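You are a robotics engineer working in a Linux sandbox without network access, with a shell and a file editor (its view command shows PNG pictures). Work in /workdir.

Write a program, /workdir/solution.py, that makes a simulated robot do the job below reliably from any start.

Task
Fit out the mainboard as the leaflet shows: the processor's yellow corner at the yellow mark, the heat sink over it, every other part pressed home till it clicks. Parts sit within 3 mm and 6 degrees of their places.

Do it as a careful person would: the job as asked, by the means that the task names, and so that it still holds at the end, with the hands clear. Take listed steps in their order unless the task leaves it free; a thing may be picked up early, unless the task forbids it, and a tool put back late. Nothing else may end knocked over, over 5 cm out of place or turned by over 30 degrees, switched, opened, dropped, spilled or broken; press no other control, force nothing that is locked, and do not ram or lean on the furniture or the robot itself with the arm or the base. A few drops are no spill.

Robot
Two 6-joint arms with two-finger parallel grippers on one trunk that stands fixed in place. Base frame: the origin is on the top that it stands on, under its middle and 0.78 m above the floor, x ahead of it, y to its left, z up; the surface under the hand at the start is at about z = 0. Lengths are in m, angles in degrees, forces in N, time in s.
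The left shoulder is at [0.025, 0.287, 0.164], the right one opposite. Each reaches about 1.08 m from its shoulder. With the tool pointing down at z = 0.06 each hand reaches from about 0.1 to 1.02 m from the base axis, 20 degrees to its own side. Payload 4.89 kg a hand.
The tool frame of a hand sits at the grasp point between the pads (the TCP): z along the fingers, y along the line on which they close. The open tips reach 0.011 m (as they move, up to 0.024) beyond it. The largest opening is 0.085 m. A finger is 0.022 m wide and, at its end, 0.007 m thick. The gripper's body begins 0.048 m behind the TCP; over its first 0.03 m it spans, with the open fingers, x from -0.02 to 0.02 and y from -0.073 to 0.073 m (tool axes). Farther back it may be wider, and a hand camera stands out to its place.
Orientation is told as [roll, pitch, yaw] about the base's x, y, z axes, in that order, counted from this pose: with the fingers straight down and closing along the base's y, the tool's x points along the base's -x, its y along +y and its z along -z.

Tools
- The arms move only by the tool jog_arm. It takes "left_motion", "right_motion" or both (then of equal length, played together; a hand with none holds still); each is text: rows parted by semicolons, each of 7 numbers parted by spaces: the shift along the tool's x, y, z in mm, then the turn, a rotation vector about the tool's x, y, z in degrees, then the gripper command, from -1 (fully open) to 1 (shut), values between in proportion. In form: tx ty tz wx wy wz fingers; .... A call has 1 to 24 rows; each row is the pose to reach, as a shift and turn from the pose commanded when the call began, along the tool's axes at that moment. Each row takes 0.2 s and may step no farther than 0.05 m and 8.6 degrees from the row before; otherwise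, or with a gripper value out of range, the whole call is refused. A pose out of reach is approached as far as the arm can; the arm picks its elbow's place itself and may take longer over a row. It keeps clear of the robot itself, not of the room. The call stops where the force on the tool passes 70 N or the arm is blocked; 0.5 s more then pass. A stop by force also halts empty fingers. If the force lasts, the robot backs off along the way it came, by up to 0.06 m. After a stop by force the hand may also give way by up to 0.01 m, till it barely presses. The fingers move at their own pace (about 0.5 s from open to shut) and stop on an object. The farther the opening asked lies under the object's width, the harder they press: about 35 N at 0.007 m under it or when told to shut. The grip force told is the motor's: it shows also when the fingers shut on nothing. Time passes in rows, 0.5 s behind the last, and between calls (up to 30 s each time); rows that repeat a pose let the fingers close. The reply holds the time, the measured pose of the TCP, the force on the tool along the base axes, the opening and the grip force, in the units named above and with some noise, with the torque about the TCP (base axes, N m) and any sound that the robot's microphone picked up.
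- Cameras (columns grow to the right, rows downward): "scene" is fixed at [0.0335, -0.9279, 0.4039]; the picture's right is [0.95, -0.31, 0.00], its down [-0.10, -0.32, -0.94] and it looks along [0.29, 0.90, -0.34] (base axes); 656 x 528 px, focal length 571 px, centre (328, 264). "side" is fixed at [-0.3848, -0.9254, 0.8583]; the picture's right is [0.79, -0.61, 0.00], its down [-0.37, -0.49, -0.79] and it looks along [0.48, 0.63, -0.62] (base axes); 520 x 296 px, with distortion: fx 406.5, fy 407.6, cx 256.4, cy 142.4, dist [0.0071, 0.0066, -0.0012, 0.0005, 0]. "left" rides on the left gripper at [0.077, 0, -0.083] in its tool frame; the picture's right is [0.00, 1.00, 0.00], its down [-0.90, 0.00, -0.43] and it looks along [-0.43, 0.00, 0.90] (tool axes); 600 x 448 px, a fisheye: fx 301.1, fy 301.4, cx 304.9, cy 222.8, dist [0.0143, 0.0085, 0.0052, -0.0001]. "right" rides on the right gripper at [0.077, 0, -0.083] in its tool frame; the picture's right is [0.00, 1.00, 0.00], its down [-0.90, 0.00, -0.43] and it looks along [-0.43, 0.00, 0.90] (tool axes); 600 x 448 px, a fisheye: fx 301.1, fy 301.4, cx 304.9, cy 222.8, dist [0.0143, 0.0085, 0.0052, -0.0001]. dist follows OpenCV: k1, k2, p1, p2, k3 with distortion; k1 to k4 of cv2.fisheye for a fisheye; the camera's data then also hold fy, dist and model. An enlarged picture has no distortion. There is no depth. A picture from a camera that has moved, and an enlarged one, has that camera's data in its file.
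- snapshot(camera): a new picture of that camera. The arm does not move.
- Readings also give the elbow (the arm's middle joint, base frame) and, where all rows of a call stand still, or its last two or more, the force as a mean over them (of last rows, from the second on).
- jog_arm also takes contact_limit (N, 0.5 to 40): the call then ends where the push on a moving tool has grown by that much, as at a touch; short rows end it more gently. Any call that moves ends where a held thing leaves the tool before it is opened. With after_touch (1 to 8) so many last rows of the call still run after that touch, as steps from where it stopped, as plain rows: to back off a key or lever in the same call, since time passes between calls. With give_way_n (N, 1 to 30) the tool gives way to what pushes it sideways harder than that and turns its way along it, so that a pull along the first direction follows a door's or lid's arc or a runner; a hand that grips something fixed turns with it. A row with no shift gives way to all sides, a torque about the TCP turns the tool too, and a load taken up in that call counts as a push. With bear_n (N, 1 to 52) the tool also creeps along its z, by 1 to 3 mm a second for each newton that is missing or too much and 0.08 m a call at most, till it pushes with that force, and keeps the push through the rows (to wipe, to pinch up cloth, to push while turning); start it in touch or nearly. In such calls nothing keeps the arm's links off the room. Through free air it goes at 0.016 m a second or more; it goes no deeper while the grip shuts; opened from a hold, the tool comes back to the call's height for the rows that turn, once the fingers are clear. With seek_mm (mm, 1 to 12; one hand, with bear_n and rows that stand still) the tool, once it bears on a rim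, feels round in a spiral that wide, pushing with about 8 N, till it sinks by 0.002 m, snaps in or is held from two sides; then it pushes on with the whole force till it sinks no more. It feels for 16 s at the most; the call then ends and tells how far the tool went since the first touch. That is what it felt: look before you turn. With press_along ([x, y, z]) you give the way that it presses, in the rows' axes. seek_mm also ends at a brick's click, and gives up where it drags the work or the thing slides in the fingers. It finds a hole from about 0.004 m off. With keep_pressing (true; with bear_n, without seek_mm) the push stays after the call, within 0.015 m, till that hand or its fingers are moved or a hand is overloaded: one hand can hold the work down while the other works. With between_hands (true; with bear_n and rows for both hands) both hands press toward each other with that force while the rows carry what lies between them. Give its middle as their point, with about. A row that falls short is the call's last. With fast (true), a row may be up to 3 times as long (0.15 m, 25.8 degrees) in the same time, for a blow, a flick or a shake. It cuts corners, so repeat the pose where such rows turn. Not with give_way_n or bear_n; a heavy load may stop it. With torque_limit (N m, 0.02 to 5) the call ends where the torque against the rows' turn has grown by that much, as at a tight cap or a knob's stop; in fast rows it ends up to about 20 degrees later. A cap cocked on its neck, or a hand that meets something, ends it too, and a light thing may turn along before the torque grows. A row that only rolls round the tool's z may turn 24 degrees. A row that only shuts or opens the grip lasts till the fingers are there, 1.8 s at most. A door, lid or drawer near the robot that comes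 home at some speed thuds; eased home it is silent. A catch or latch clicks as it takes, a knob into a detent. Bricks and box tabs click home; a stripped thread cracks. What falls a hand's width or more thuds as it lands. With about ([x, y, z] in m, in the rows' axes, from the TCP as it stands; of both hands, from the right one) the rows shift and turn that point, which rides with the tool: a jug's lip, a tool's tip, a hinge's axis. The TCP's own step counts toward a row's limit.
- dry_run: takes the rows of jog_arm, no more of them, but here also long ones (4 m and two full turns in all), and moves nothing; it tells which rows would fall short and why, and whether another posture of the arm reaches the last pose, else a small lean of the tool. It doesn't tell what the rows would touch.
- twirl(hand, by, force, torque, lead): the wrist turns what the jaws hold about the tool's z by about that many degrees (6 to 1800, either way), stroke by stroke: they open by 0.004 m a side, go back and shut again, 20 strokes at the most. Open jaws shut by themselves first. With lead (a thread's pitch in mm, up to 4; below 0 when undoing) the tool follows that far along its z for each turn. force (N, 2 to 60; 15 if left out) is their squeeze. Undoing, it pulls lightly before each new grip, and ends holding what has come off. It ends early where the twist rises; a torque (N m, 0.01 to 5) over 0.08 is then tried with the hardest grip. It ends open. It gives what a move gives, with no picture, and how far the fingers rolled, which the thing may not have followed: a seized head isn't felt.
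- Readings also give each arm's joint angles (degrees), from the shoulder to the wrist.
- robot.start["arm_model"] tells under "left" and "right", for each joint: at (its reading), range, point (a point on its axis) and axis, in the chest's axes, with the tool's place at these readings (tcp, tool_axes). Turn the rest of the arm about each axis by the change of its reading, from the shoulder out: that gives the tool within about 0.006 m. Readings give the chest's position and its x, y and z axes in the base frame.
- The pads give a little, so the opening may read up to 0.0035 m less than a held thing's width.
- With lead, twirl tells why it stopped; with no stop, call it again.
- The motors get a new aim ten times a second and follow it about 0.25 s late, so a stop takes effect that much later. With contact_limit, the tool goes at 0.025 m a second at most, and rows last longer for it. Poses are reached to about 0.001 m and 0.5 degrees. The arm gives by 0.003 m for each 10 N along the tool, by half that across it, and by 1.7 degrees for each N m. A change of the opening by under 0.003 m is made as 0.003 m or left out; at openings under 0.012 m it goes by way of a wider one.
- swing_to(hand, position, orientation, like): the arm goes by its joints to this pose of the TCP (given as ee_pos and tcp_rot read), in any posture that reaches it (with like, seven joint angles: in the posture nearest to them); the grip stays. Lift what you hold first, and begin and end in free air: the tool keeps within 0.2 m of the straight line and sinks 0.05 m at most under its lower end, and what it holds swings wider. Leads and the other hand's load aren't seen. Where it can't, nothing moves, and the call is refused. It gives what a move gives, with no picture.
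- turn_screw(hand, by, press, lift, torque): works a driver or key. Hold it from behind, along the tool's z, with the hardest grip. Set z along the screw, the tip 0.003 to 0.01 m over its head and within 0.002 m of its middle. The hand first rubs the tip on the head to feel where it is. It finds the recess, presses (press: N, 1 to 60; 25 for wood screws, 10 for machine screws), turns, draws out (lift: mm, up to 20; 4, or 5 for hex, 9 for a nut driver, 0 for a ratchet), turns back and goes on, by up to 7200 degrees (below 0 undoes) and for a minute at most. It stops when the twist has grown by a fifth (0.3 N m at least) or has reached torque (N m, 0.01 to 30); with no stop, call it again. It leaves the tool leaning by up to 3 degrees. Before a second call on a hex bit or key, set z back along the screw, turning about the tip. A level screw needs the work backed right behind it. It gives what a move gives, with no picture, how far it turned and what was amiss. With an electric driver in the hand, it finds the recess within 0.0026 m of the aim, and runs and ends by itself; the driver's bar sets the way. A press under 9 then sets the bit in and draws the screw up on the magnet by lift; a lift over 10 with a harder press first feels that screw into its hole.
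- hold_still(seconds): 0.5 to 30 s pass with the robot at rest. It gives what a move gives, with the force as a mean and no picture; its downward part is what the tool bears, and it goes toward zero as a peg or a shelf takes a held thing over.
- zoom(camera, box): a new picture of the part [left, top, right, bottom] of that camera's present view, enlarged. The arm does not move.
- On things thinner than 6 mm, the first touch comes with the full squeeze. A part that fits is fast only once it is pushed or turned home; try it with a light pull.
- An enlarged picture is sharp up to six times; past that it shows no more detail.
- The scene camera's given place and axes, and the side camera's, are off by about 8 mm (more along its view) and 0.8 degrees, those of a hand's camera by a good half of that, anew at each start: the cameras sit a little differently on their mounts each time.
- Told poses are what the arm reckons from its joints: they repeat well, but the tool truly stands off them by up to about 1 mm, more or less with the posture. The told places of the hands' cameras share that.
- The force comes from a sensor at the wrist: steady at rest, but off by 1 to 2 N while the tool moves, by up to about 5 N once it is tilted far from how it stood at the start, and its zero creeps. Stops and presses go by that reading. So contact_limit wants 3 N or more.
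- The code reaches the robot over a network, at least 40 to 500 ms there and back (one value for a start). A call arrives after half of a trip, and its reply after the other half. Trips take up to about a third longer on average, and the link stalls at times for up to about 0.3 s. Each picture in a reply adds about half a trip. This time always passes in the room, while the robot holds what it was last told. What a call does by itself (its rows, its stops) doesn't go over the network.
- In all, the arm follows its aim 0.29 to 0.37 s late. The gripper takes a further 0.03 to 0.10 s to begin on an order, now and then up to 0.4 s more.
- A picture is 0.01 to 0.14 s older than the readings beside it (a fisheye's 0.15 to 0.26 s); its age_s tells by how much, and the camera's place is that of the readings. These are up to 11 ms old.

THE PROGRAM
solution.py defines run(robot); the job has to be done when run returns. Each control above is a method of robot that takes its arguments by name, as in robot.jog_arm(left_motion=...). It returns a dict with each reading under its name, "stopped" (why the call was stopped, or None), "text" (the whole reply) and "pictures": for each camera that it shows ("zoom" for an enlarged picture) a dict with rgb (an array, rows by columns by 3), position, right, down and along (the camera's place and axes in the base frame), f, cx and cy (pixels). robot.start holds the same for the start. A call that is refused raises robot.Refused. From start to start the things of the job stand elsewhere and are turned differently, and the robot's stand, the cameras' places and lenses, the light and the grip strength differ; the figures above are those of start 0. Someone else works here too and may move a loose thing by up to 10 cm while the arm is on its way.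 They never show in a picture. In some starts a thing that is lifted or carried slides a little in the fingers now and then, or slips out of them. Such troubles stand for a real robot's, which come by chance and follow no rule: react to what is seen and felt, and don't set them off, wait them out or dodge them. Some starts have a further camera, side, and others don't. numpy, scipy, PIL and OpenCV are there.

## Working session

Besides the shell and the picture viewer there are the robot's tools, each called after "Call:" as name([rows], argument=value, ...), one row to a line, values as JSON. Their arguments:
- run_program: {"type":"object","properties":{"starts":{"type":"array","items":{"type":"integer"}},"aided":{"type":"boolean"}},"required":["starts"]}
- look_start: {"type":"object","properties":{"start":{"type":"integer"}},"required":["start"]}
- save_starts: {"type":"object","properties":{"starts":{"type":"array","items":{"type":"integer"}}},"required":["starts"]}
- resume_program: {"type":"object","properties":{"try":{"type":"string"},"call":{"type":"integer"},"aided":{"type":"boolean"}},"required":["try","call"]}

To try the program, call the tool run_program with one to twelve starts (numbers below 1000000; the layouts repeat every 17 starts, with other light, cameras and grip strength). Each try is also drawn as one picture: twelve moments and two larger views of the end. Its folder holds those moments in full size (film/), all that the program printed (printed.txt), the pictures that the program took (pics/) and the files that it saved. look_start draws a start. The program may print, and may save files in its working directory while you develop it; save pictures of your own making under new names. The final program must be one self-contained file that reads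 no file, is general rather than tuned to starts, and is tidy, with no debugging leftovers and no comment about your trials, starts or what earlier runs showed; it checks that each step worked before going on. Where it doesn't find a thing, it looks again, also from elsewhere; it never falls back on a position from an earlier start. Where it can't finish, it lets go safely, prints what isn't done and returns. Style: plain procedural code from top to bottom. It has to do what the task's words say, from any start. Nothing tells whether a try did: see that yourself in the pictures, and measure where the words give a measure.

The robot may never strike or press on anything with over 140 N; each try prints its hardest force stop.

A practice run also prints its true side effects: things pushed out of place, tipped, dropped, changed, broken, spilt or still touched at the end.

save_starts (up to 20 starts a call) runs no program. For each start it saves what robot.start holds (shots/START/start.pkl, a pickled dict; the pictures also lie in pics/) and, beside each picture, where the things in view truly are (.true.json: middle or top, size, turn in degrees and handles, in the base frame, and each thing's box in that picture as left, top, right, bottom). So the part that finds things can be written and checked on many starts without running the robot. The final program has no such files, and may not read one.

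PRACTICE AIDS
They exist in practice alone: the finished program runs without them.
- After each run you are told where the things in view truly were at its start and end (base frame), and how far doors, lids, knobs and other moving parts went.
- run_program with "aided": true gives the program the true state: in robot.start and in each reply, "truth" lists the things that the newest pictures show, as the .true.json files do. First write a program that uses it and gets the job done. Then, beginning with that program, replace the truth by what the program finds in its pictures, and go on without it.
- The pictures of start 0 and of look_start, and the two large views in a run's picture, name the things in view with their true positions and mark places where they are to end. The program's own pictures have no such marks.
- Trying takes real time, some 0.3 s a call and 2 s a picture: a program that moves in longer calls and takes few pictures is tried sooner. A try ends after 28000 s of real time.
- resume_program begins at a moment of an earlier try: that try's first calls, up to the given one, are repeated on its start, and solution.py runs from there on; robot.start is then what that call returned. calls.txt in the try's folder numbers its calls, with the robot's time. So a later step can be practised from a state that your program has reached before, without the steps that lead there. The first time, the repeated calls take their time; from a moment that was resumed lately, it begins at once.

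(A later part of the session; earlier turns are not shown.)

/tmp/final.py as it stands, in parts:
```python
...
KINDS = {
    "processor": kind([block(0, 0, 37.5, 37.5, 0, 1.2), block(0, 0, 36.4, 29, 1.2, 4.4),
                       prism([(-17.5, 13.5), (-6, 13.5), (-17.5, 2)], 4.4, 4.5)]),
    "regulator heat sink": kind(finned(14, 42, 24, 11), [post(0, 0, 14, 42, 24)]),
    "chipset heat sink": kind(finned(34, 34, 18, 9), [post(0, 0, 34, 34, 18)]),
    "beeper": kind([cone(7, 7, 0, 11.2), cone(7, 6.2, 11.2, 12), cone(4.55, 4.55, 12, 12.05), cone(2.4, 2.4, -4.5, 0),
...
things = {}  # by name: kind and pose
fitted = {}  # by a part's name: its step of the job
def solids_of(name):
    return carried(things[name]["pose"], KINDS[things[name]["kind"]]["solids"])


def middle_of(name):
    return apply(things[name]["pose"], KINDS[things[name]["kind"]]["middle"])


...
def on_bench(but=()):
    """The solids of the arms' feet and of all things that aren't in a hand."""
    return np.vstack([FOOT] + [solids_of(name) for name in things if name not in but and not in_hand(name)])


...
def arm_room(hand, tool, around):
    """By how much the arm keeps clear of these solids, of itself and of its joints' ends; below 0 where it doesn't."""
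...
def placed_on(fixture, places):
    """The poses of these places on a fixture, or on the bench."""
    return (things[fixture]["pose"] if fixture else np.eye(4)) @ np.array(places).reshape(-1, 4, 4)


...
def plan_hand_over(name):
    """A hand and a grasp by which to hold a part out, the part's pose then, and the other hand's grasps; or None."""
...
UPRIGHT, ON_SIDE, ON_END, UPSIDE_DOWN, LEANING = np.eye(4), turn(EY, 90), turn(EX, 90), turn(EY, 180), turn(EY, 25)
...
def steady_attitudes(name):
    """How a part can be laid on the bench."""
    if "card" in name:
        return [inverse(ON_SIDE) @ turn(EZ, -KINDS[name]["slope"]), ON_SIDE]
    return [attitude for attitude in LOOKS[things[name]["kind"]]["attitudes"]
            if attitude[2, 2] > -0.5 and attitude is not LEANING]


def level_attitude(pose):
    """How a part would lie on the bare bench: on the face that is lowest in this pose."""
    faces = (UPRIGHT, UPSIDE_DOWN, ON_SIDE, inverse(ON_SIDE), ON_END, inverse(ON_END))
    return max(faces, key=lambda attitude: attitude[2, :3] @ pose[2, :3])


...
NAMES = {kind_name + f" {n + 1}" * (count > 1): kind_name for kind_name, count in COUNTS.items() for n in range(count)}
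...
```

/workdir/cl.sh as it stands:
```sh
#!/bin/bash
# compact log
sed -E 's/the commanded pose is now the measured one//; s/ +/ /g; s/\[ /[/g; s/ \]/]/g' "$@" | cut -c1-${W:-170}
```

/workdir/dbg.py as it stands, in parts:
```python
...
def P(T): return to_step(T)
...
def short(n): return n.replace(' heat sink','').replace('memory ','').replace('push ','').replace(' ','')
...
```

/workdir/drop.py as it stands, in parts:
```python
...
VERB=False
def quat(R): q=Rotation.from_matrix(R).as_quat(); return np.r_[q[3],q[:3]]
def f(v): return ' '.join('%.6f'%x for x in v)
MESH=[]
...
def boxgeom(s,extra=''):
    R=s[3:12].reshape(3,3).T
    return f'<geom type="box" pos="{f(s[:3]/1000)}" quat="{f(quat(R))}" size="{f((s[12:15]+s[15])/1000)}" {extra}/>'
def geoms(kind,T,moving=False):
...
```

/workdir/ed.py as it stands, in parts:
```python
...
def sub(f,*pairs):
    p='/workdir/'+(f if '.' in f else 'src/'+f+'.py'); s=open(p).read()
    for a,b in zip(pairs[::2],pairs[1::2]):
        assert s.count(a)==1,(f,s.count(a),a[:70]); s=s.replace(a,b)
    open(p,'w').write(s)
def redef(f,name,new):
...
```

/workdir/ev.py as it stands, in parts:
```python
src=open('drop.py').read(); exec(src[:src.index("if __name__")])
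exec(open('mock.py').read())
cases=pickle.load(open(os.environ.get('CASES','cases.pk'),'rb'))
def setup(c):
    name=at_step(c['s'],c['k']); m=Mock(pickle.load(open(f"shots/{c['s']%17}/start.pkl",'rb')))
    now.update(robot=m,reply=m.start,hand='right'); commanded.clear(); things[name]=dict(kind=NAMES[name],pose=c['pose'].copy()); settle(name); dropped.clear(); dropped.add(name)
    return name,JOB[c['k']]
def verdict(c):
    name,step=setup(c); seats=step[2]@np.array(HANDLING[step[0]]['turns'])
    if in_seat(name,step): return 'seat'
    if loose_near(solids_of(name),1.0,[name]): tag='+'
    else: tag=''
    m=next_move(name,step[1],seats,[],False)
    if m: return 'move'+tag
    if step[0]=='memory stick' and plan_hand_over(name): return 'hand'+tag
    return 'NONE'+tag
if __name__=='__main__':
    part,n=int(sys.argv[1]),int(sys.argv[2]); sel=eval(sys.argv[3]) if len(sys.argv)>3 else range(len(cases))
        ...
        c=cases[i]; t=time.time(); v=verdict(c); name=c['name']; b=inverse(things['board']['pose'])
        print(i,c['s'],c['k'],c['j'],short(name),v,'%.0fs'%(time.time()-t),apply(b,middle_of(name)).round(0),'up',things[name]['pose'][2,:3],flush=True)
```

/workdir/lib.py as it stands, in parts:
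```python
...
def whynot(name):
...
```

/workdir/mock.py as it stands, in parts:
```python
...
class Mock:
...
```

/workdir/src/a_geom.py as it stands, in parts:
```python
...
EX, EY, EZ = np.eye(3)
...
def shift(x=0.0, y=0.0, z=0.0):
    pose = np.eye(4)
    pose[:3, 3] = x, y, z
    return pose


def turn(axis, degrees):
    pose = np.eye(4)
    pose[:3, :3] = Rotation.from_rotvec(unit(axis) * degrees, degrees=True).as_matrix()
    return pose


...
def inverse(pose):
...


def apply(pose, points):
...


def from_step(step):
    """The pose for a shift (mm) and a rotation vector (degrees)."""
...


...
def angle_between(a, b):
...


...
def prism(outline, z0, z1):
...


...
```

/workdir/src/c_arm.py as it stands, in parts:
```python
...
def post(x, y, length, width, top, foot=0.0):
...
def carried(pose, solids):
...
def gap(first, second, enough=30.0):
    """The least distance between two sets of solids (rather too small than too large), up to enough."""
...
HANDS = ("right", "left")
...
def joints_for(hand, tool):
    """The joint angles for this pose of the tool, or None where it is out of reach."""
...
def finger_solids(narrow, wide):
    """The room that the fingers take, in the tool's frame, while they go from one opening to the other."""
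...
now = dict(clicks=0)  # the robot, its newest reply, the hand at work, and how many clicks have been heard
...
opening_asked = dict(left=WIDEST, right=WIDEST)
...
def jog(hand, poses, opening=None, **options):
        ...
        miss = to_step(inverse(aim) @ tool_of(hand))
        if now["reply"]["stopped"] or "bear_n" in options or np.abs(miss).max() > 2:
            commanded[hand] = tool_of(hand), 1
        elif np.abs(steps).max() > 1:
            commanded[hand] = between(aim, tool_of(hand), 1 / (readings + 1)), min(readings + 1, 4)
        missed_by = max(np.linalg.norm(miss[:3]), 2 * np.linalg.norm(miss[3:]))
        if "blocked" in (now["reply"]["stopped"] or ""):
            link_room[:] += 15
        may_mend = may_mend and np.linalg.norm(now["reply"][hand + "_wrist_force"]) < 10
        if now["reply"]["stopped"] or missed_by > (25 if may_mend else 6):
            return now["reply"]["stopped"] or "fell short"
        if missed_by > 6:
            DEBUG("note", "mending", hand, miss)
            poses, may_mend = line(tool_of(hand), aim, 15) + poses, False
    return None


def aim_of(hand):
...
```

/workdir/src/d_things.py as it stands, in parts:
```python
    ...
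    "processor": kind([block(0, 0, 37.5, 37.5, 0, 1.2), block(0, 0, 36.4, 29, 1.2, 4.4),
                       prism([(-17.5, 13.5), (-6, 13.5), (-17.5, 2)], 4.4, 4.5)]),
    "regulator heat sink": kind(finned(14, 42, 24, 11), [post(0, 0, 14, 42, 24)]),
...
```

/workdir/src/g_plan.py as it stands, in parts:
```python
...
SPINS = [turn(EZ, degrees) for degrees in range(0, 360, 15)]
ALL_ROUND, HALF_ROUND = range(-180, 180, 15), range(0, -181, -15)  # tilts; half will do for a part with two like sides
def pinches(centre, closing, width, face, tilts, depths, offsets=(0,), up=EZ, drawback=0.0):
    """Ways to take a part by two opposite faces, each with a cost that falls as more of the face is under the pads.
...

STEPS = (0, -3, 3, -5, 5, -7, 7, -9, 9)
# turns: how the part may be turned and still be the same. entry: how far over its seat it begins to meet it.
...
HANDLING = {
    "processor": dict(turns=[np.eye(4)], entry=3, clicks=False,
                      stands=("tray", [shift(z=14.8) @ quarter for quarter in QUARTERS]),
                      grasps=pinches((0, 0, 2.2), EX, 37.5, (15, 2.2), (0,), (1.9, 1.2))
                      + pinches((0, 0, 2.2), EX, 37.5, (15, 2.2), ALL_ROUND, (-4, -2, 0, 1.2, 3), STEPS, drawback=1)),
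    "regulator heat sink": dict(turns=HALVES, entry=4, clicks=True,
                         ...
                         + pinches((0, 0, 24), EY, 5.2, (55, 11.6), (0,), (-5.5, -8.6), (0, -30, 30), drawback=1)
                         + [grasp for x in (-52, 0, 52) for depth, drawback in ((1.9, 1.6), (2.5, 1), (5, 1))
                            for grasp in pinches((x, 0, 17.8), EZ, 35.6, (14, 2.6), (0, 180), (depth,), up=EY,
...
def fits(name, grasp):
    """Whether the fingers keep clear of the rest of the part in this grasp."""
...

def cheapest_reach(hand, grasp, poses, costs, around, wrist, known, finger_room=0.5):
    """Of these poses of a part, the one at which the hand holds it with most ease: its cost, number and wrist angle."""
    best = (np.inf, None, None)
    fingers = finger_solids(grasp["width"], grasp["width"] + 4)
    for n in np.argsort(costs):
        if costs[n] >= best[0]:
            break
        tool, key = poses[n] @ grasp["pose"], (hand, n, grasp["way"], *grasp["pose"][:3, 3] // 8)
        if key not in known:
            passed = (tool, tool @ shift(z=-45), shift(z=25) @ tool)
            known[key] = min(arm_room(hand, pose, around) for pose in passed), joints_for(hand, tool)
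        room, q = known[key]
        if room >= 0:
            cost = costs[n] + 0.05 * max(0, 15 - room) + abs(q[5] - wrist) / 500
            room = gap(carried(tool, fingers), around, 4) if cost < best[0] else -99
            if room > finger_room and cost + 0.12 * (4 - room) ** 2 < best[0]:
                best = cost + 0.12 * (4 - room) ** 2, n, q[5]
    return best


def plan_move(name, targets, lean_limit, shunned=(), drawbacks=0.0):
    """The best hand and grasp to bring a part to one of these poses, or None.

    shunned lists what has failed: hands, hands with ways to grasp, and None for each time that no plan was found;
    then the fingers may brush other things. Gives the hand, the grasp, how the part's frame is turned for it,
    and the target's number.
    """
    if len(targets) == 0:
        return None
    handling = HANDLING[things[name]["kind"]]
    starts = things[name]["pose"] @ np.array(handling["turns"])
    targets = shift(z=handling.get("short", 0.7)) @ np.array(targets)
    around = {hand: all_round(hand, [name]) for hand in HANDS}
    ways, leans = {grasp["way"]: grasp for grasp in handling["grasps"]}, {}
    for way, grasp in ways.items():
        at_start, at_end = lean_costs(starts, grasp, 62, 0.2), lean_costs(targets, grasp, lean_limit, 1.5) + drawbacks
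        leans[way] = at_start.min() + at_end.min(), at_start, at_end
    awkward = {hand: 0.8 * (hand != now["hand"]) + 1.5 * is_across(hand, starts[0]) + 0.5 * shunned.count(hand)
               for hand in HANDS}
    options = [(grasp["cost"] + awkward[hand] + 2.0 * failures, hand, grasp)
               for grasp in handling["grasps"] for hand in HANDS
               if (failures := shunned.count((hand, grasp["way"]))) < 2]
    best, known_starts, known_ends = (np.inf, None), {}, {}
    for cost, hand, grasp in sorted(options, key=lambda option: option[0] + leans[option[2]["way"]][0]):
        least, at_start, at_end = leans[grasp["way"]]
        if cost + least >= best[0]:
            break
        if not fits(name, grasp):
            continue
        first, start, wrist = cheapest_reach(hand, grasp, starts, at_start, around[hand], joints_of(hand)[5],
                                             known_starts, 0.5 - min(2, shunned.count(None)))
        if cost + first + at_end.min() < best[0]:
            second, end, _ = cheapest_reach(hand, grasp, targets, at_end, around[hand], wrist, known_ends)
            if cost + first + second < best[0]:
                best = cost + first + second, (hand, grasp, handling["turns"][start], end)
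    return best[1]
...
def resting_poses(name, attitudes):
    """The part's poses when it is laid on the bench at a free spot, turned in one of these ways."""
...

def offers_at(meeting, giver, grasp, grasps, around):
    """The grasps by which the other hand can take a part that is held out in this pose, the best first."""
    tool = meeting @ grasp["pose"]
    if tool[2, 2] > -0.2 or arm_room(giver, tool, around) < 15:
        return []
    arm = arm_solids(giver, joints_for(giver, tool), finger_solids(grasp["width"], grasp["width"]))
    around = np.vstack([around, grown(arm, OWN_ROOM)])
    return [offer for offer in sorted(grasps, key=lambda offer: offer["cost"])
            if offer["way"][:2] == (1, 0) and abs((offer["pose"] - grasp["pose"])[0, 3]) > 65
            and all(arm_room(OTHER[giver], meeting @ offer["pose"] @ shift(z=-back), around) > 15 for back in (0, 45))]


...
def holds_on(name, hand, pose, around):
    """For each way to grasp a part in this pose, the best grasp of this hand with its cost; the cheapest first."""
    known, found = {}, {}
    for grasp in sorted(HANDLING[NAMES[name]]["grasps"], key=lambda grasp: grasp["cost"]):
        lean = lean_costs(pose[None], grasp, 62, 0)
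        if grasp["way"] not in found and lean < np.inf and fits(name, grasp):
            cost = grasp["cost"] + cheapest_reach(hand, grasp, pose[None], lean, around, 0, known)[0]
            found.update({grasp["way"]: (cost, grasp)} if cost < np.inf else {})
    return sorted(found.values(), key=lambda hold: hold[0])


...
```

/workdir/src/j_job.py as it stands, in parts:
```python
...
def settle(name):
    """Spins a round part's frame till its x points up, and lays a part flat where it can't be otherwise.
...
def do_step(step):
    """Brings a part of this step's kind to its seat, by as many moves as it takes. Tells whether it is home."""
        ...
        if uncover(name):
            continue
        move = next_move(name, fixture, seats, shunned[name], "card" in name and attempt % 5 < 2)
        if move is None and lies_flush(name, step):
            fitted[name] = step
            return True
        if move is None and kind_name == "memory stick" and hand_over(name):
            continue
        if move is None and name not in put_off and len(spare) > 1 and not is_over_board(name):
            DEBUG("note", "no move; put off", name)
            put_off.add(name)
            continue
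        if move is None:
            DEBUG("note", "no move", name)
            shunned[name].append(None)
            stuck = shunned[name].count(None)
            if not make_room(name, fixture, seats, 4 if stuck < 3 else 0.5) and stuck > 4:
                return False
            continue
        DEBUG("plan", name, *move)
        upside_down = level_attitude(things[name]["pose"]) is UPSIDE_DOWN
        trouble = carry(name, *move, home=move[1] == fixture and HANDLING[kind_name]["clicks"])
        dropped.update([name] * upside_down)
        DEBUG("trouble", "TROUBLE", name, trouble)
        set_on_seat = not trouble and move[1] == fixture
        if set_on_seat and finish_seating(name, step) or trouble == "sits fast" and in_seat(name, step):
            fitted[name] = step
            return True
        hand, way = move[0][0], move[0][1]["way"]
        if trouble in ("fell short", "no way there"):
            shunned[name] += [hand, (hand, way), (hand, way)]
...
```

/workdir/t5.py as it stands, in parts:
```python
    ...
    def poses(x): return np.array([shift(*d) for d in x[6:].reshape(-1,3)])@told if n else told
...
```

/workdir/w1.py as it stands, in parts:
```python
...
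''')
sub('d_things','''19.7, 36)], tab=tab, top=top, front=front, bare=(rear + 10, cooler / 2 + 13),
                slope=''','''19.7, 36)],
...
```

```bash
cd /workdir && cat ed.py && python3 - <<'EOF'
exec(open('ed.py').read())
sub('g_plan','''STEPS = (0, -3, 3,''','''@cache
def any_pinches(kind_name):
    """Ways to take a part near any rim of any two opposite faces: poor holds, that will do to get it out of a corner."""
    found, is_round = [], HANDLING[kind_name]["turns"] is SPINS
    for piece, (closing, up) in product(KINDS[kind_name]["solids"], ((EZ, EX), (EX, EZ), (EY, EZ))[:3 - 2 * is_round]):
        width, *face = np.abs([2 * closing, np.cross(closing, up), up]) @ piece[12:15]
        for tilt in [] if width > 70 or face[0] * face[1] < 15 else (0,) if is_round else ALL_ROUND:
            across, along = np.abs(turn(EY, tilt)[:3:2, :3:2]) @ face
            offsets = np.linspace(-across - 4, across + 4, 2 * int(across / 8) + 3) * (not is_round)
            found += pinches(piece[:3], closing, width, face, (tilt,), np.arange(3 - along, along, 3.5), set(offsets), up)
    for grasp in found:
        lever = apply(inverse(grasp["pose"]), KINDS[kind_name]["middle"])
        grasp["cost"] += 0.02 * np.linalg.norm(lever)
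    return [grasp for grasp in found if fits(kind_name, grasp)]


STEPS = (0, -3, 3,''')
redef('g_plan','fits','''def fits(kind_name, grasp):
    """Whether the fingers keep clear of the rest of the part in this grasp."""
    if "fits" not in grasp:
        fingers = carried(grasp["pose"], finger_solids(grasp["width"] + 2, grasp["width"] + 6))
        grasp["fits"] = gap(fingers, KINDS[kind_name]["solids"], 1) > 0.9
    return grasp["fits"]
''')
sub('g_plan','if not fits(name, grasp):','if not fits(NAMES[name], grasp):','and fits(name, grasp):','and fits(NAMES[name], grasp):')
redef('g_plan','cheapest_reach','''def cheapest_reach(hand, grasp, poses, costs, around, wrist, known, finger_room=0.5):
    """Of these poses of a part, the one at which the hand holds it with most ease: its cost, number and wrist angle."""
    best = (np.inf, None, None)
    fingers = finger_solids(grasp["width"], grasp["width"] + 4)
    for n in np.argsort(costs):
        if costs[n] >= best[0]:
            break
        tool, key = poses[n] @ grasp["pose"], (hand, n, grasp["way"], *grasp["pose"][:3, 3] // 8)
        room = gap(carried(tool, fingers), around, 4) if known.get(key, (0,))[0] >= 0 else -99
        cost = costs[n] + 0.12 * (4 - room) ** 2
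        if room > finger_room and cost < best[0]:
            if key not in known:
                passed = (tool, tool @ shift(z=-45), shift(z=25) @ tool)
                known[key] = min(arm_room(hand, pose, around) for pose in passed), joints_for(hand, tool)
            room, q = known[key]
            cost += 0.05 * max(0, 15 - room) + abs(q[5] - wrist) / 500 if room >= 0 else np.inf
            if cost < best[0]:
                best = cost, n, q[5]
    return best
''')
sub('g_plan','def plan_move(name, targets, lean_limit, shunned=(), drawbacks=0.0):','def plan_move(name, targets, lean_limit, shunned=(), drawbacks=0.0, grasps=()):',
'''    ways, leans = {grasp["way"]: grasp for grasp in handling["grasps"]}, {}
''','''    grasps = grasps or handling["grasps"]
    ways, leans = {grasp["way"]: grasp for grasp in grasps}, {}
''','for grasp in handling["grasps"] for hand in HANDS','for grasp in grasps for hand in HANDS')
sub('g_plan','''def offers_at(''','''def freeing_move(name, shunned=()):
    """A move to the open bench by any hold, where the part is let go as near to lying steady as can be; or None."""
    pose, places, drawbacks = things[name]["pose"], [], []
    for steady, share, height in product(steady_attitudes(name), (1, 0.75, 0.5, 0.25), (0, 5, 11)):
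        up = pose[:3, :3] @ steady[2, :3]
        attitude = turn(np.cross(up, EZ) + 1e-6 * pose[:3, 0], share * angle_between(up, EZ)) @ shift(*-pose[:3, 3]) @ pose
        places += [shift(z=height) @ place for place in resting_poses(name, [attitude])]
        drawbacks += [0.2 * height + (1 - share) * angle_between(up, EZ) / 20] * (len(places) - len(drawbacks))
    plans = (plan_move(name, places, 72, shunned, np.array(drawbacks), grasps)
             for grasps in (HANDLING[NAMES[name]]["grasps"], any_pinches(NAMES[name])))
    plan = next(filter(None, plans), None)
    return plan and (plan, None, places)


def offers_at(''')
EOF
sed -i 's/if gap(carried(g\["pose"\], finger_solids(g\["width"\] + 2, g\["width"\] + 6)), KINDS\[k\]\[.solids.\], 1) < 0.9: continue/if not fits(k,g): continue/' lib.py
cat > t36.py <<'EOF'
exec(open('lib.py').read())
for k in HANDLING:
    t=time.time(); g=any_pinches(k); print(k,len(HANDLING[k]['grasps']),len(g),'%.1fs'%(time.time()-t),sorted({(round(x['width'],1),x['way'][0]) for x in g}))
EOF
python3 t36.py; sed -n '/^def free_spots/,/^def placed_on/p' src/g_plan.py | head -3
```

```text
import sys
def sub(f,*pairs):
    p='/workdir/'+(f if '.' in f else 'src/'+f+'.py'); s=open(p).read()
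    for a,b in zip(pairs[::2],pairs[1::2]):
        assert s.count(a)==1,(f,s.count(a),a[:70]); s=s.replace(a,b)
    open(p,'w').write(s)
def redef(f,name,new):
    import re
    p='/workdir/'+(f if '.' in f else 'src/'+f+'.py'); s=open(p).read()
    m=re.search(r'^def '+name+r'\(.*?(?=^\S|\Z)(?<=\n)',s[0:],re.S|re.M)
    i=s.index('def '+name+'(',m.start()); j=re.search(r'\n(?=[^\s])|\Z',s[i+4:]).end()+i+4
    tail=s[j:]
    s=s[:i]+new.strip('\n')+('\n\n\n' if tail and new.strip() else '\n' if new.strip() else '')+tail
    open(p,'w').write(s)
processor 1772 20 1.0s [(np.float64(1.2), 2)]
regulator heat sink 1012 6524 0.6s [(np.float64(14.0), 0), (np.float64(24.0), 2), (np.float64(42.0), 1)]
chipset heat sink 468 7848 0.7s [(np.float64(18.0), 2), (np.float64(34.0), 0), (np.float64(34.0), 1)]
beeper 942 2 0.0s [(np.float64(12.0), 2)]
coin cell 948 10 0.0s [(np.float64(3.2), 2)]
memory stick 104 14376 3.7s [(np.float64(1.3), 1), (np.float64(5.2), 1), (np.float64(9.0), 2), (np.float64(26.6), 2)]
round heat sink 4 11492 4.6s [(np.float64(2.4), 0), (np.float64(2.4), 1), (np.float64(3.0), 2), (np.float64(30.0), 2), (np.float64(55.8), 0), (np.float64(55.8), 1)]
push pin 1176 2 0.0s [(np.float64(24.0), 2)]
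fan 234 12376 1.2s [(np.float64(15.0), 2), (np.float64(50.0), 0), (np.float64(50.0), 1)]
blue card 11114 10356 5.9s [(np.float64(1.6), 0), (np.float64(2.0), 1), (np.float64(16.3), 2), (np.float64(17.6), 0), (np.float64(36.8), 2), (np.float64(49.0), 2), (np.float64(67.4), 1)]
yellow card 11114 5958 3.1s [(np.float64(1.6), 0), (np.float64(2.0), 1), (np.float64(16.3), 2), (np.float64(17.6), 0), (np.float64(24.2), 1), (np.float64(32.8), 2), (np.float64(45.0), 2)]
def free_spots(name, count=5):
    """Places on the bench with room round them, near the part and the board."""
    radius = KINDS[things[name]["kind"]]["radius"]
```

```bash
cd /workdir && python3 - <<'EOF'
exec(open('ed.py').read())
s=open('src/g_plan.py').read()
i=s.index('@cache\ndef any_pinches'); j=s.index('STEPS = (0, -3')
s=s[:i]+'''@cache
def any_pinches(kind_name):
    """Ways to take a part anywhere by a thin piece, or a plain block by any faces: poor holds, for tight corners."""
    found, pieces, is_round = [], KINDS[kind_name]["solids"], HANDLING[kind_name]["turns"] is SPINS
    for piece, (closing, up) in product(pieces, [(EZ, EX)] if is_round else [(EZ, EX), (EX, EZ), (EY, EZ)]):
        half_width, *face = np.abs([closing, np.cross(closing, up), up]) @ piece[12:15]
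        for tilt in [] if half_width > min(face) and len(pieces) > 1 else [0] if is_round else ALL_ROUND:
            across, along = np.abs(turn(EY, tilt)[:3:2, :3:2]) @ face
            offsets = [0] if is_round else np.linspace(-across - 4, across + 4, 2 * int(across / 8) + 3)
            found += pinches(piece[:3], closing, 2 * half_width, face, [tilt], np.arange(3 - along, along, 3.5), offsets, up)
    levers = (np.linalg.norm(apply(inverse(grasp["pose"]), KINDS[kind_name]["middle"])) for grasp in found)
    return [dict(grasp, cost=grasp["cost"] + 0.02 * lever) for grasp, lever in zip(found, levers)]


'''+s[j:]
open('src/g_plan.py','w').write(s)
sub('d_things','''prism([(-17.5, 13.5), (-6, 13.5), (-17.5, 2)], 4.4, 4.5)]),''','''prism([(-17.5, 13.5), (-6, 13.5), (-17.5, 2)], 4.4, 4.5)],
                      [post(0, 0, 37.5, 37.5, 1.2), post(0, 0, 36.4, 29, 4.4)]),''')
sub('g_plan','for x in (-52, 0, 52) for depth','for x in (-52, 0, 52, -26, 26) for depth')
sub('ev.py',"""    return 'NONE'+tag""","""    m=freeing_move(name)
    if m: return 'free'+tag+'_%s_%.0f_%.1f_t%.0f'%(m[0][1]['way'],m[0][1]['width'],m[0][1]['cost'],np.degrees(np.arccos(m[2][m[0][3]][2,:3]@level_attitude(m[2][m[0][3]])[2,:3]-1e-9)))
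    return 'NONE'+tag""","short(name),v,","short(name),v.replace(' ',''),")
EOF
python3 t36.py | cut -c1-60
export OMP_NUM_THREADS=1 OPENBLAS_NUM_THREADS=1; SEL="[$(grep -h NONE ev0.txt ev1.txt | grep -v -E 'pin|beeper' | awk '{print $1}' | tr '\n' ',')]"; (timeout 500 python3 ev.py 0 2 "$SEL" > ev2.txt 2>&1 & timeout 500 python3 ev.py 1 2 "$SEL" > ev3.txt 2>&1; wait); cat ev2.txt ev3.txt | sort -k5,5
```

```text
processor 1772 7136 0.2s [(np.float64(1.2), 2), (np.float64(
regulator heat sink 1012 6524 0.1s [(np.float64(14.0), 0), (
chipset heat sink 468 7848 0.2s [(np.float64(18.0), 2), (np.
beeper 942 8 0.0s [(np.float64(12.0), 2)]
coin cell 948 10 0.0s [(np.float64(3.2), 2)]
memory stick 128 21660 0.5s [(np.float64(1.3), 1), (np.float
round heat sink 4 33768 0.7s [(np.float64(2.4), 0), (np.floa
push pin 1176 0 0.0s []
fan 234 12376 0.3s [(np.float64(15.0), 2), (np.float64(50.0)
blue card 11114 38708 0.9s [(np.float64(1.6), 0), (np.float6
yellow card 11114 20194 0.4s [(np.float64(1.6), 0), (np.floa
212 112 17 0 bluecard NONE 7s [-115.   59.   30.] up [0.87 0.   0.49]
214 112 17 2 bluecard free_(1,120,0)_2_5.4_t10 6s [-101.   87.   30.] up [ 0.76 -0.01 -0.65]
285 113 17 1 bluecard NONE 5s [-115.   65.   30.] up [0.87 0.   0.5 ]
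69 110 17 1 bluecard NONE 6s [-115.   58.   30.] up [0.87 0.   0.5 ]
161 112 4 1 coincell NONE 14s [-126.  -47.   14.] up [-0.  0. -1.]
162 112 4 2 coincell NONE 15s [-125.  -48.   14.] up [-0.  0. -1.]
17 110 4 1 coincell NONE 13s [-126.  -41.   18.] up [0.52 0.   0.85]
18 110 4 2 coincell NONE+ 12s [-127. -156.    2.] up [-0. -0. -1.]
233 113 4 1 coincell NONE 15s [-121.  -47.   14.] up [-0.  0.  1.]
234 113 4 2 coincell free_(2,0,1)_3_2.8_t43 10s [-134.  -48.   21.] up [0.84 0.   0.54]
89 111 4 1 coincell NONE 15s [-107.  -51.   14.] up [-0.  0.  1.]
90 111 4 2 coincell NONE 13s [-126.  -41.   18.] up [0.55 0.   0.84]
1 110 0 1 processor NONE 2s [-3. -5. 21.] up [-0.03 -0.07  1.  ]
146 112 0 2 processor NONE 2s [-16. -24.  22.] up [-0.14  0.26  0.95]
73 111 0 1 processor NONE 2s [-4. -2. 21.] up [-0.1  -0.01  0.99]
170 112 6 2 stick1 free_(2,0,1)_36_3.3_t0 7s [-19. -36.  30.] up [-0.02  0.93  0.36]
24 110 6 0 stick1 NONE 4s [ -0. -56.  29.] up [ 0.   -0.91  0.42]
240 113 6 0 stick1 NONE 3s [ -1. -55.  29.] up [-0.   -0.91  0.42]
243 113 6 3 stick1 free+_(1,-180,1)_5_6.2_t41 6s [-74. 217.  25.] up [ 0.   -0.42 -0.91]
27 110 6 3 stick1 NONE 3s [-70. 150.  13.] up [-0.    0.87  0.49]
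97 111 6 1 stick1 NONE 3s [ -9. -60.  28.] up [ 0.    0.96 -0.28]
100 111 7 0 stick2 free_(1,-165,0)_1_7.0_t39 6s [  -8. -121.   24.] up [-0.    0.62 -0.78]
101 111 7 1 stick2 free_(1,0,0)_5_6.0_t37 5s [-14. -54.  29.] up [-0.    0.28  0.96]
172 112 7 0 stick2 hand 7s [  -4. -106.   28.] up [-0.14  0.99  0.05]
244 113 7 0 stick2 NONE 3s [ -8. -86.  25.] up [-0.   -0.97  0.23]
245 113 7 1 stick2 free_(1,0,0)_5_6.0_t38 5s [-14. -53.  29.] up [-0.    0.36  0.93]
28 110 7 0 stick2 free_(1,30,0)_5_5.7_t37 7s [ -4. -90.  30.] up [ 0.   -0.28  0.96]
105 111 8 1 stick3 NONE 3s [-14.  57.  29.] up [0.   0.9  0.43]
177 112 8 1 stick3 free_(1,-45,1)_5_4.6_t22 5s [ 0. 63. 25.] up [ 0.   -0.72  0.69]
179 112 8 3 stick3 NONE 3s [-66. 152.  13.] up [-0.04 -0.99 -0.14]
248 113 8 0 stick3 NONE 3s [-2. 84. 24.] up [ 0. -1.  0.]
249 113 8 1 stick3 NONE 3s [-2. 58. 28.] up [-0.    0.92  0.38]
251 113 8 3 stick3 NONE 3s [-20. 162.   9.] up [ 0.03 -0.97 -0.25]
32 110 8 0 stick3 NONE 3s [-4. 84. 24.] up [-0. -1.  0.]
35 110 8 3 stick3 NONE 3s [-133.  171.   12.] up [ 0.02  0.9  -0.44]
109 111 9 1 stick4 NONE 3s [-6. 89. 24.] up [-0. -1. -0.]
181 112 9 1 stick4 NONE 3s [-6. 89. 24.] up [ 0.  1. -0.]
183 112 9 3 stick4 NONE 3s [-59. 153.  12.] up [-0.03  0.99  0.11]
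252 113 9 0 stick4 free_(1,0,0)_5_6.3_t37 4s [-7. 93. 31.] up [ 0.   -0.84  0.54]
253 113 9 1 stick4 free_(1,15,0)_5_7.2_t23 5s [-4. 83. 30.] up [0. 0. 1.]
255 113 9 3 stick4 NONE 3s [-51. 152.  11.] up [-0.  1.  0.]
36 110 9 0 stick4 NONE 3s [-4. 87. 24.] up [-0.  1.  0.]
37 110 9 1 stick4 free_(1,-15,1)_5_4.7_t40 4s [-20.  97.  30.] up [0.   0.59 0.8 ]
38 110 9 2 stick4 free_(1,0,0)_5_5.8_t35 5s [-11.  98.  33.] up [-0.04 -0.77  0.63]
39 110 9 3 stick4 NONE 3s [-87. 158.  11.] up [0. 1. 0.]
```

```bash
cd /workdir && cat > t37.py <<'EOF'
src=open('ev.py').read(); exec(src[:src.rindex("if __name__")])
for i in map(int,sys.argv[1:]):
    name,step=setup(cases[i]); print(i,P(inverse(things['board']['pose'])@things[name]['pose']).round(1)); whynot(name)
EOF
python3 t37.py 1 73 146 212 161 233 17 24 97 179 | cut -c1-260
```

```text
1 [ -3.1  -5.1  18.7  -3.7   2.5 -20.5]
processor [342.  -5.  21.] up [-0.03 -0.07  1.  ] z [0.05 0.05 1.  ] lowest 16.8 {'board': -0.1}
    right [(-0.3, 20, (0, 15, 0), 0), (-0.3, 20, (0, 15, 1), 0), (-0.3, 20, (0, 15, 0), 0)] ways ok []
    left [(-0.3, 20, (0, 15, 0), 0), (-0.3, 20, (0, 15, 1), 0), (-0.3, 20, (0, 15, 0), 0)] ways ok []
73 [-4.3 -2.1 18.8 -0.8  5.9  9.5]
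processor [391.  -2.  21.] up [-0.1  -0.01  0.99] z [0.1  0.02 0.99] lowest 16.8 {'board': -0.2}
    right [(-0.5, 20, (0, 15, 1), 0), (-0.5, 20, (0, 15, 0), 0), (-0.6, 20, (0, 0, 1), 0)] ways ok []
    left [(-0.5, 20, (0, 15, 1), 0), (-0.5, 20, (0, 15, 0), 0), (-0.6, 20, (0, 0, 1), 0)] ways ok []
146 [-16.5 -23.6  19.5  17.    4.1 -27. ]
processor [379. -25.  22.] up [-0.14  0.26  0.95] z [ 0.   -0.3   0.95] lowest 12.0 {'board': -0.0}
    right [(-0.5, 20, (0, -15, 0), 0), (-0.5, 20, (0, -15, 1), 0), (-1.1, -3, (0, -75, 1), 0)] ways ok []
    left [(-0.5, 20, (0, -15, 0), 0), (-0.5, 20, (0, -15, 1), 0), (-1.1, -3, (0, -75, 1), 0)] ways ok []
212 [-81.9  52.5  18.   -0.  -60.4  -0.3]
blue card [279.  58.  30.] up [0.87 0.   0.49] z [-0.87  0.    0.49] lowest 8.0 {'board': -0.0, 'yellow card': -0.0, 'memory stick 3': 10.0, 'memory stick 4': 9.9, 'coin cell': 15.4, 'beeper': 23.3}
    right [(-5.7, 9, (1, 20, 0), 0), (-5.7, 9, (1, 20, 1), 0), (-6.2, 6, (2, 0, 1), 0)] ways ok []
    left [(-5.0, -4, (1, 0, 0), 0), (-5.0, -4, (1, 0, 1), 0), (-5.3, -6, (1, 10, 0), 0)] ways ok []
161 [-125.7  -46.9   15.2  -37.5 -176.    -0. ]
coin cell [269. -48.  14.] up [-0.  0. -1.] z [ 0. -0. -1.] lowest 12.0 {'board': -2.4, 'chipset heat sink': 2.9}
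    right [(-4.7, 20, (1, -180, 0), 16), (-4.7, 20, (1, -180, 1), 4), (-4.7, 20, (1, -180, 0), 16)] ways ok []
    left [(-4.7, 20, (1, -180, 0), 16), (-4.7, 20, (1, -180, 1), 4), (-4.7, 20, (1, -180, 0), 16)] ways ok []
233 [-120.7  -47.3   12.     0.     0.   -84.1]
coin cell [274. -47.  14.] up [-0.  0.  1.] z [ 0. -0.  1.] lowest 12.0 {'board': -0.2, 'chipset heat sink': 4.7}
    right [(-3.3, 19, (1, -15, 1), 22), (-3.3, 19, (1, -15, 1), 22), (-3.3, 19, (1, -15, 0), 22)] ways ok []
    left [(-3.3, 20, (1, -15, 1), 22), (-3.3, 20, (1, -15, 1), 22), (-3.3, 20, (1, -15, 0), 22)] ways ok []
17 [-125.6  -40.6   16.7   12.5  -29.6   44.8]
coin cell [219. -41.  18.] up [0.52 0.   0.85] z [-0.36 -0.37  0.85] lowest 12.0 {'board': -1.1, 'chipset heat sink': 8.1}
    right [(-2.1, -4, (1, -30, 0), 11), (-2.1, 20, (1, -30, 1), 11), (-2.5, 20, (1, -45, 1), 11)] ways ok []
    left [(-2.1, 20, (1, -30, 0), 11), (-2.1, 20, (1, -30, 1), 11), (-2.5, 20, (1, -45, 1), 11)] ways ok []
24 [ -5.7 -71.1  21.6 -64.4  11.6 -18.1]
memory stick 1 [345. -56.  29.] up [ 0.   -0.91  0.42] z [0.32 0.85 0.42] lowest 21.0 {'board': -0.3, 'regulator heat sink 2': 11.4, 'processor': 18.0, 'beeper': 15.8}
    right [(-3.4, 12, (2, 180, 1), 0), (-3.4, 12, (2, 180, 0), 0), (-3.9, 12, (2, 180, 1), 0)] ways ok []
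    left [(-3.4, 20, (2, 180, 1), 0), (-3.4, 20, (2, 180, 0), 0), (-3.9, 20, (2, 180, 1), 0)] ways ok []
97 [-14.1 -43.9  33.4 105.4  14.5  10.9]
memory stick 1 [386. -60.  28.] up [ 0.    0.96 -0.28] z [ 0.26 -0.92 -0.28] lowest 21.0 {'board': -0.2, 'chipset heat sink': 19.9, 'regulator heat sink 2': 2.0, 'processor': 19.0, 'beeper': 10.1}
    right [(-2.2, 20, (2, 0, 1), 0), (-2.2, 20, (2, 0, 1), 0), (-2.2, 20, (2, 0, 1), 0)] ways ok []
    left [(-2.2, 20, (2, 0, 0), 0), (-2.2, 20, (2, 0, 1), 0), (-2.2, 20, (2, 0, 0), 0)] ways ok []
179 [-65.3 134.7  15.7 -98.    0.2   3.3]
memory stick 3 [329. 152.  13.] up [-0.04 -0.99 -0.14] z [-0.04  0.99 -0.14] lowest 5.5 {'board': -0.0, 'rack': -0.0}
    right [(-7.1, 20, (2, 180, 0), 0), (-7.1, 20, (2, 180, 1), 0), (-7.4, 20, (2, 180, 0), 0)] ways ok []
    left [(-7.1, 11, (2, 180, 0), 0), (-7.1, 11, (2, 180, 1), 0), (-7.4, 11, (2, 180, 0), 0)] ways ok []
```

```bash
cd /workdir && cat > ph.py <<'EOF'
# offline: the real do_step on a stand-in robot whose fingers push the fallen part in my own physics model
src=open('ev.py').read(); exec(src[:src.rindex("if __name__")])
class Done(Exception): pass
class Phys(Mock):
    def build(s,name,T):
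        MESH.clear(); g=[]; s.name=name
        for n,t in things.items():
            if n!=name: g+=geoms(t['kind'],t['pose'])
        body=geoms(NAMES[name],np.eye(4)); fs=''.join(f'<geom name="f{k}" type="box" size=".001 .001 .001" friction="{1.0 if k in(0,4) else .5} .02 .0001" priority="1" condim="4" density="0"/>' for k in range(8))
        j=''.join(f'<joint name="j{k}" type="slide" axis="{f(np.eye(3)[k])}" damping="100"/>' for k in range(3)); a=''.join(f'<position joint="j{k}" kp="{kp}"/>' for k,kp in enumerate((6000,6000,3300)))
        s.xml=lambda fing:f'<mujoco><option timestep="0.001" integrator="implicitfast" cone="elliptic"><flag multiccd="enable"/></option><default><geom friction="0.5 0.005 0.0001" solref="0.003 1" density="2000" condim="3"/></default><asset>{s.mesh}</asset><worldbody><geom type="plane" size="2 2 1" friction="0.8 0.005 0.0002" condim="6"/>{"".join(g)}<body name="p"><freejoint/>{"".join(body)}</body><body name="h" gravcomp="1">{j}<inertial pos="0 0 0" mass="1" diaginertia=".01 .01 .01"/>{fing}</body></worldbody><actuator>{a}</actuator></mujoco>'
        s.mesh=''.join(MESH); s.T=T.copy(); s.key=None; s.force=np.zeros(3)
    def ready(s,tool,w):
        if s.key is not None and np.abs(s.key[0]-tool[:3,:3]).max()<.01 and abs(s.key[1]-w)<.1: return
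        R=tool.copy(); R[:3,3]=0; fing=''.join(boxgeom(b,'friction="%s .01 .0001" priority="1"'%(PADF if k in(0,4) else .5)) for k,b in enumerate(carried(R,finger_solids(w,w)-np.eye(16)[13]*.02)))
        s.m=mujoco.MjModel.from_xml_string(s.xml(fing)); s.d=d=mujoco.MjData(s.m); d.qpos[:3]=s.T[:3,3]/1000; d.qpos[3:7]=quat(s.T[:3,:3]); d.qpos[7:]=d.ctrl[:]=tool[:3,3]/1000; s.key=(tool[:3,:3].copy(),w)
    def go(s,p,secs,limit=None):
        d=s.d; p0=d.ctrl.copy(); n=max(1,int(secs*100)); stop=None
        for k in range(n):
            d.ctrl[:]=p0+(p/1000-p0)*(k+1)/n; mujoco.mj_step(s.m,d,10); d.qvel[:6]*=.99
            s.force=-(d.actuator_force-100*d.qvel[6:])
            if np.linalg.norm(s.force-s.f0)>(limit or 70): stop='touch'; break
        s.T=shift(*d.qpos[:3]*1000); s.T[:3,:3]=Rotation.from_quat(np.r_[d.qpos[4:7],d.qpos[3]]).as_matrix(); return stop
    def hold_still(s,**k):
        r=dict(s.r)
        for h in HANDS: r[h+'_wrist_force']=s.force
        return r
    def jog_arm(s,contact_limit=None,**kw):
        h=next(h for h in HANDS if h+'_motion' in kw); rows=[np.array(x.split(),float) for x in kw[h+'_motion'].split(';')]; a=aim_of(h); poses=[a@from_step(x[:6]) for x in rows]; w=85*(1-rows[-1][6])/2
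        near=min(gap(carried(p,finger_solids(w,w)),carried(s.T,KINDS[NAMES[s.name]]['solids']),30) for p in (a,poses[-1]))<12 and np.abs(poses[-1]-a)[:3,:3].max()<.01
        r=Mock.jog_arm(s,**kw); r['stopped']=None
        if near:
            s.ready(a,w); s.f0=s.force.copy() if contact_limit else 0
            for p in poses:
                r['stopped']=s.go(p[:3,3],max(.2,np.linalg.norm(p[:3,3]-s.d.ctrl*1000)/(25 if contact_limit else 200)),contact_limit)
                if r['stopped']: break
            s.f0=0; s.go(s.d.ctrl*1000,.5); r[h+'_ee_pos']=s.d.qpos[7:].copy()
        else: s.key=None; s.force=np.zeros(3)
        r[h+'_wrist_force']=s.force; return r
PADF=float(os.environ.get('PADF',1.0)); TRACE=[]
def locate(name):
    m=now['robot']
    if name==m.name: things[name]['pose']=m.T.copy(); settle(name)
    return True
def carry(name,plan,fixture,places,home=False):
    m=now['robot']
    if name==m.name: raise Done('OK%s%s'%('' if fixture else '-bench',plan[1]['way']))
    TRACE.append('moved '+short(name)); things[name]['pose']=placed_on(fixture,places[plan[3]])[0]; m.build(m.name,m.T); return None
def finish_seating(name,step): return True
def hand_over(name):
    if plan_hand_over(name):
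        if name==now['robot'].name: raise Done('OK-hand')
    return False
def pull_apart(*a): return False
def DEBUG(tag,*a):
    if tag=='note' and a[0]=='no move': TRACE.append('N' if a[1]==now['robot'].name else 'n')
    if tag=='note' and a[0]=='nudge': TRACE.append('%s%s'%(a[3] if isinstance(a[3],str) else '',np.round(a[2][:2]).astype(int).tolist())); now['from']=apply(now['robot'].T,KINDS[NAMES[now['robot'].name]]['middle'])
    if tag=='nudged': TRACE.append('>%.0f'%np.linalg.norm(apply(now['robot'].T,KINDS[NAMES[now['robot'].name]]['middle'])-now['from']))
    if VERB: print(tag,*[x for x in a if not isinstance(x,(dict,list,tuple))])
def trial(c):
    name,step=setup(c); m=Phys(now['robot'].start); now.update(robot=m,reply=m.start); m.build(name,c['pose']); TRACE.clear(); opening_asked.update(left=85.,right=85.)
    for n in list(NAMES):
        if NAMES[n]==step[0] and n!=name and n not in fitted: fitted[n]=None; things.pop(n,None)
    try: return 'OK-seat' if do_step(step) else 'FAIL'
    except Done as e: return str(e).replace(' ','')
if __name__=='__main__':
    part,n=int(sys.argv[1]),int(sys.argv[2]); sel=eval(sys.argv[3]) if len(sys.argv)>3 else range(len(cases)); VERB=n==1 and len(sel)==1
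    for i in list(sel)[part::n]:
        c=cases[i]; t=time.time(); v=trial(c); name=c['name']; b=inverse(things['board']['pose'])
        print(i,short(name),v,'%.0fs'%(time.time()-t),apply(b@c['pose'],KINDS[NAMES[name]]['middle']).round(0),c['pose'][2,:3].round(1),'->',apply(b,middle_of(name)).round(0),''.join(TRACE).replace(' ',''),flush=True)
EOF
python3 - <<'EOF'
exec(open('ed.py').read())
sub('j_job','''        if move is None and name not in put_off''','''        may_topple = move is None or level_attitude(things[name]["pose"]) is UPSIDE_DOWN
        if move is None and name in dropped and gap(solids_of(name), on_bench([name])) < 20:
            move = freeing_move(name, shunned[name])
        if move is None and name not in put_off''','''        upside_down = level_attitude(things[name]["pose"]) is UPSIDE_DOWN
''','','dropped.update([name] * upside_down)','dropped.update([name] * may_topple)')
EOF
grep -h NONE ev0.txt ev1.txt | awk '{print $1}' | sort -n | tr '\n' ',' > hard.txt
export OMP_NUM_THREADS=1 OPENBLAS_NUM_THREADS=1; SEL="[$(grep -h NONE ev2.txt ev3.txt | grep -v cell | awk '{print $1}' | tr '\n' ',')]"; (timeout 550 python3 ph.py 0 2 "$SEL" > ev4.txt 2>&1 & timeout 550 python3 ph.py 1 2 "$SEL" > ev5.txt 2>&1; wait); cat ev4.txt ev5.txt | sort -k2,2 | ./cl.sh
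```

```text
212 bluecard OK(1,20,0) 7s [-115. 59. 30.] [0.9 0. 0.5] -> [-115. 82. 30.] N[0,25]>23
285 bluecard OK(1,20,0) 5s [-115. 65. 30.] [0.9 0. 0.5] -> [-115. 83. 30.] N[0,20]>18
69 bluecard OK(1,60,0) 7s [-115. 58. 30.] [0.9 0. 0.5] -> [-115. 81. 30.] N[0,25]>23
1 processor OK(0,0,1) 2s [-3. -5. 21.] [-0. -0.1 1.] -> [-3. -5. 21.] N
146 processor OK(0,-15,1) 2s [-16. -24. 22.] [-0.1 0.3 1.] -> [-16. -24. 22.] N
73 processor OK(0,15,0) 2s [-4. -2. 21.] [-0.1 -0. 1.] -> [-4. -2. 21.] N
24 stick1 OK-hand 8s [-0. -56. 29.] [0. -0.9 0.4] -> [24. -72. 28.] N[28,-10]>29
240 stick1 OK-hand 68s [-1. -55. 29.] [-0. -0.9 0.4] -> [-3. -60. 24.] NmovedyellowcardN[29,-9]>1N[29,-8]>0N[29,-8]>0N[29,-8]>0N[29,-8]>0N[29,-8]>0N[29,-8]>0N[29,-8]>0N[2
27 stick1 OK-bench(1,0,1) 6s [-70. 150. 13.] [-0. 0.9 0.5] -> [-118. 151. 13.] N[-50,0]>48
97 stick1 FAIL 14s [-9. -60. 28.] [0. 1. -0.3] -> [-9. -60. 28.] NNNNN
244 stick2 FAIL 15s [-8. -86. 25.] [-0. -1. 0.2] -> [-8. -86. 25.] NmovedyellowcardNNNN
105 stick3 FAIL 14s [-14. 57. 29.] [0. 0.9 0.4] -> [-14. 57. 29.] NNNNN
179 stick3 FAIL 14s [-66. 152. 13.] [-0. -1. -0.1] -> [-66. 152. 13.] NNNNN
248 stick3 OK-hand 11s [-2. 84. 24.] [0. -1. 0.] -> [45. 80. 24.] NmovedyellowcardN[50,-4]>48
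249 stick3 OK-hand 16s [-2. 58. 28.] [-0. 0.9 0.4] -> [6. 62. 24.] NmovedyellowcardN[34,6]>10
251 stick3 FAIL 13s [-20. 162. 9.] [0. -1. -0.2] -> [-20. 162. 9.] NmovedyellowcardNNNN
32 stick3 OK-hand 10s [-4. 84. 24.] [-0. -1. 0.] -> [34. 84. 24.] N[40,0]>38
35 stick3 FAIL 12s [-133. 171. 12.] [0. 0.9 -0.4] -> [-125. 171. 12.] NNN[10,0]>8NN
109 stick4 OK-hand 8s [-6. 89. 24.] [-0. -1. -0.] -> [37. 89. 24.] N[45,1]>43
181 stick4 OK-hand 9s [-6. 89. 24.] [0. 1. -0.] -> [37. 89. 24.] N[45,0]>43
183 stick4 FAIL 14s [-59. 153. 12.] [-0. 1. 0.1] -> [-59. 153. 12.] NNNNN
255 stick4 FAIL 14s [-51. 152. 11.] [-0. 1. 0.] -> [-51. 152. 11.] NmovedyellowcardNNNN
36 stick4 OK-hand 11s [-4. 87. 24.] [-0. 1. 0.] -> [34. 87. 24.] N[40,0]>38
39 stick4 OK-hand 12s [-87. 158. 11.] [0. 1. 0.] -> [-130. 163. 11.] N[-45,5]>43
```

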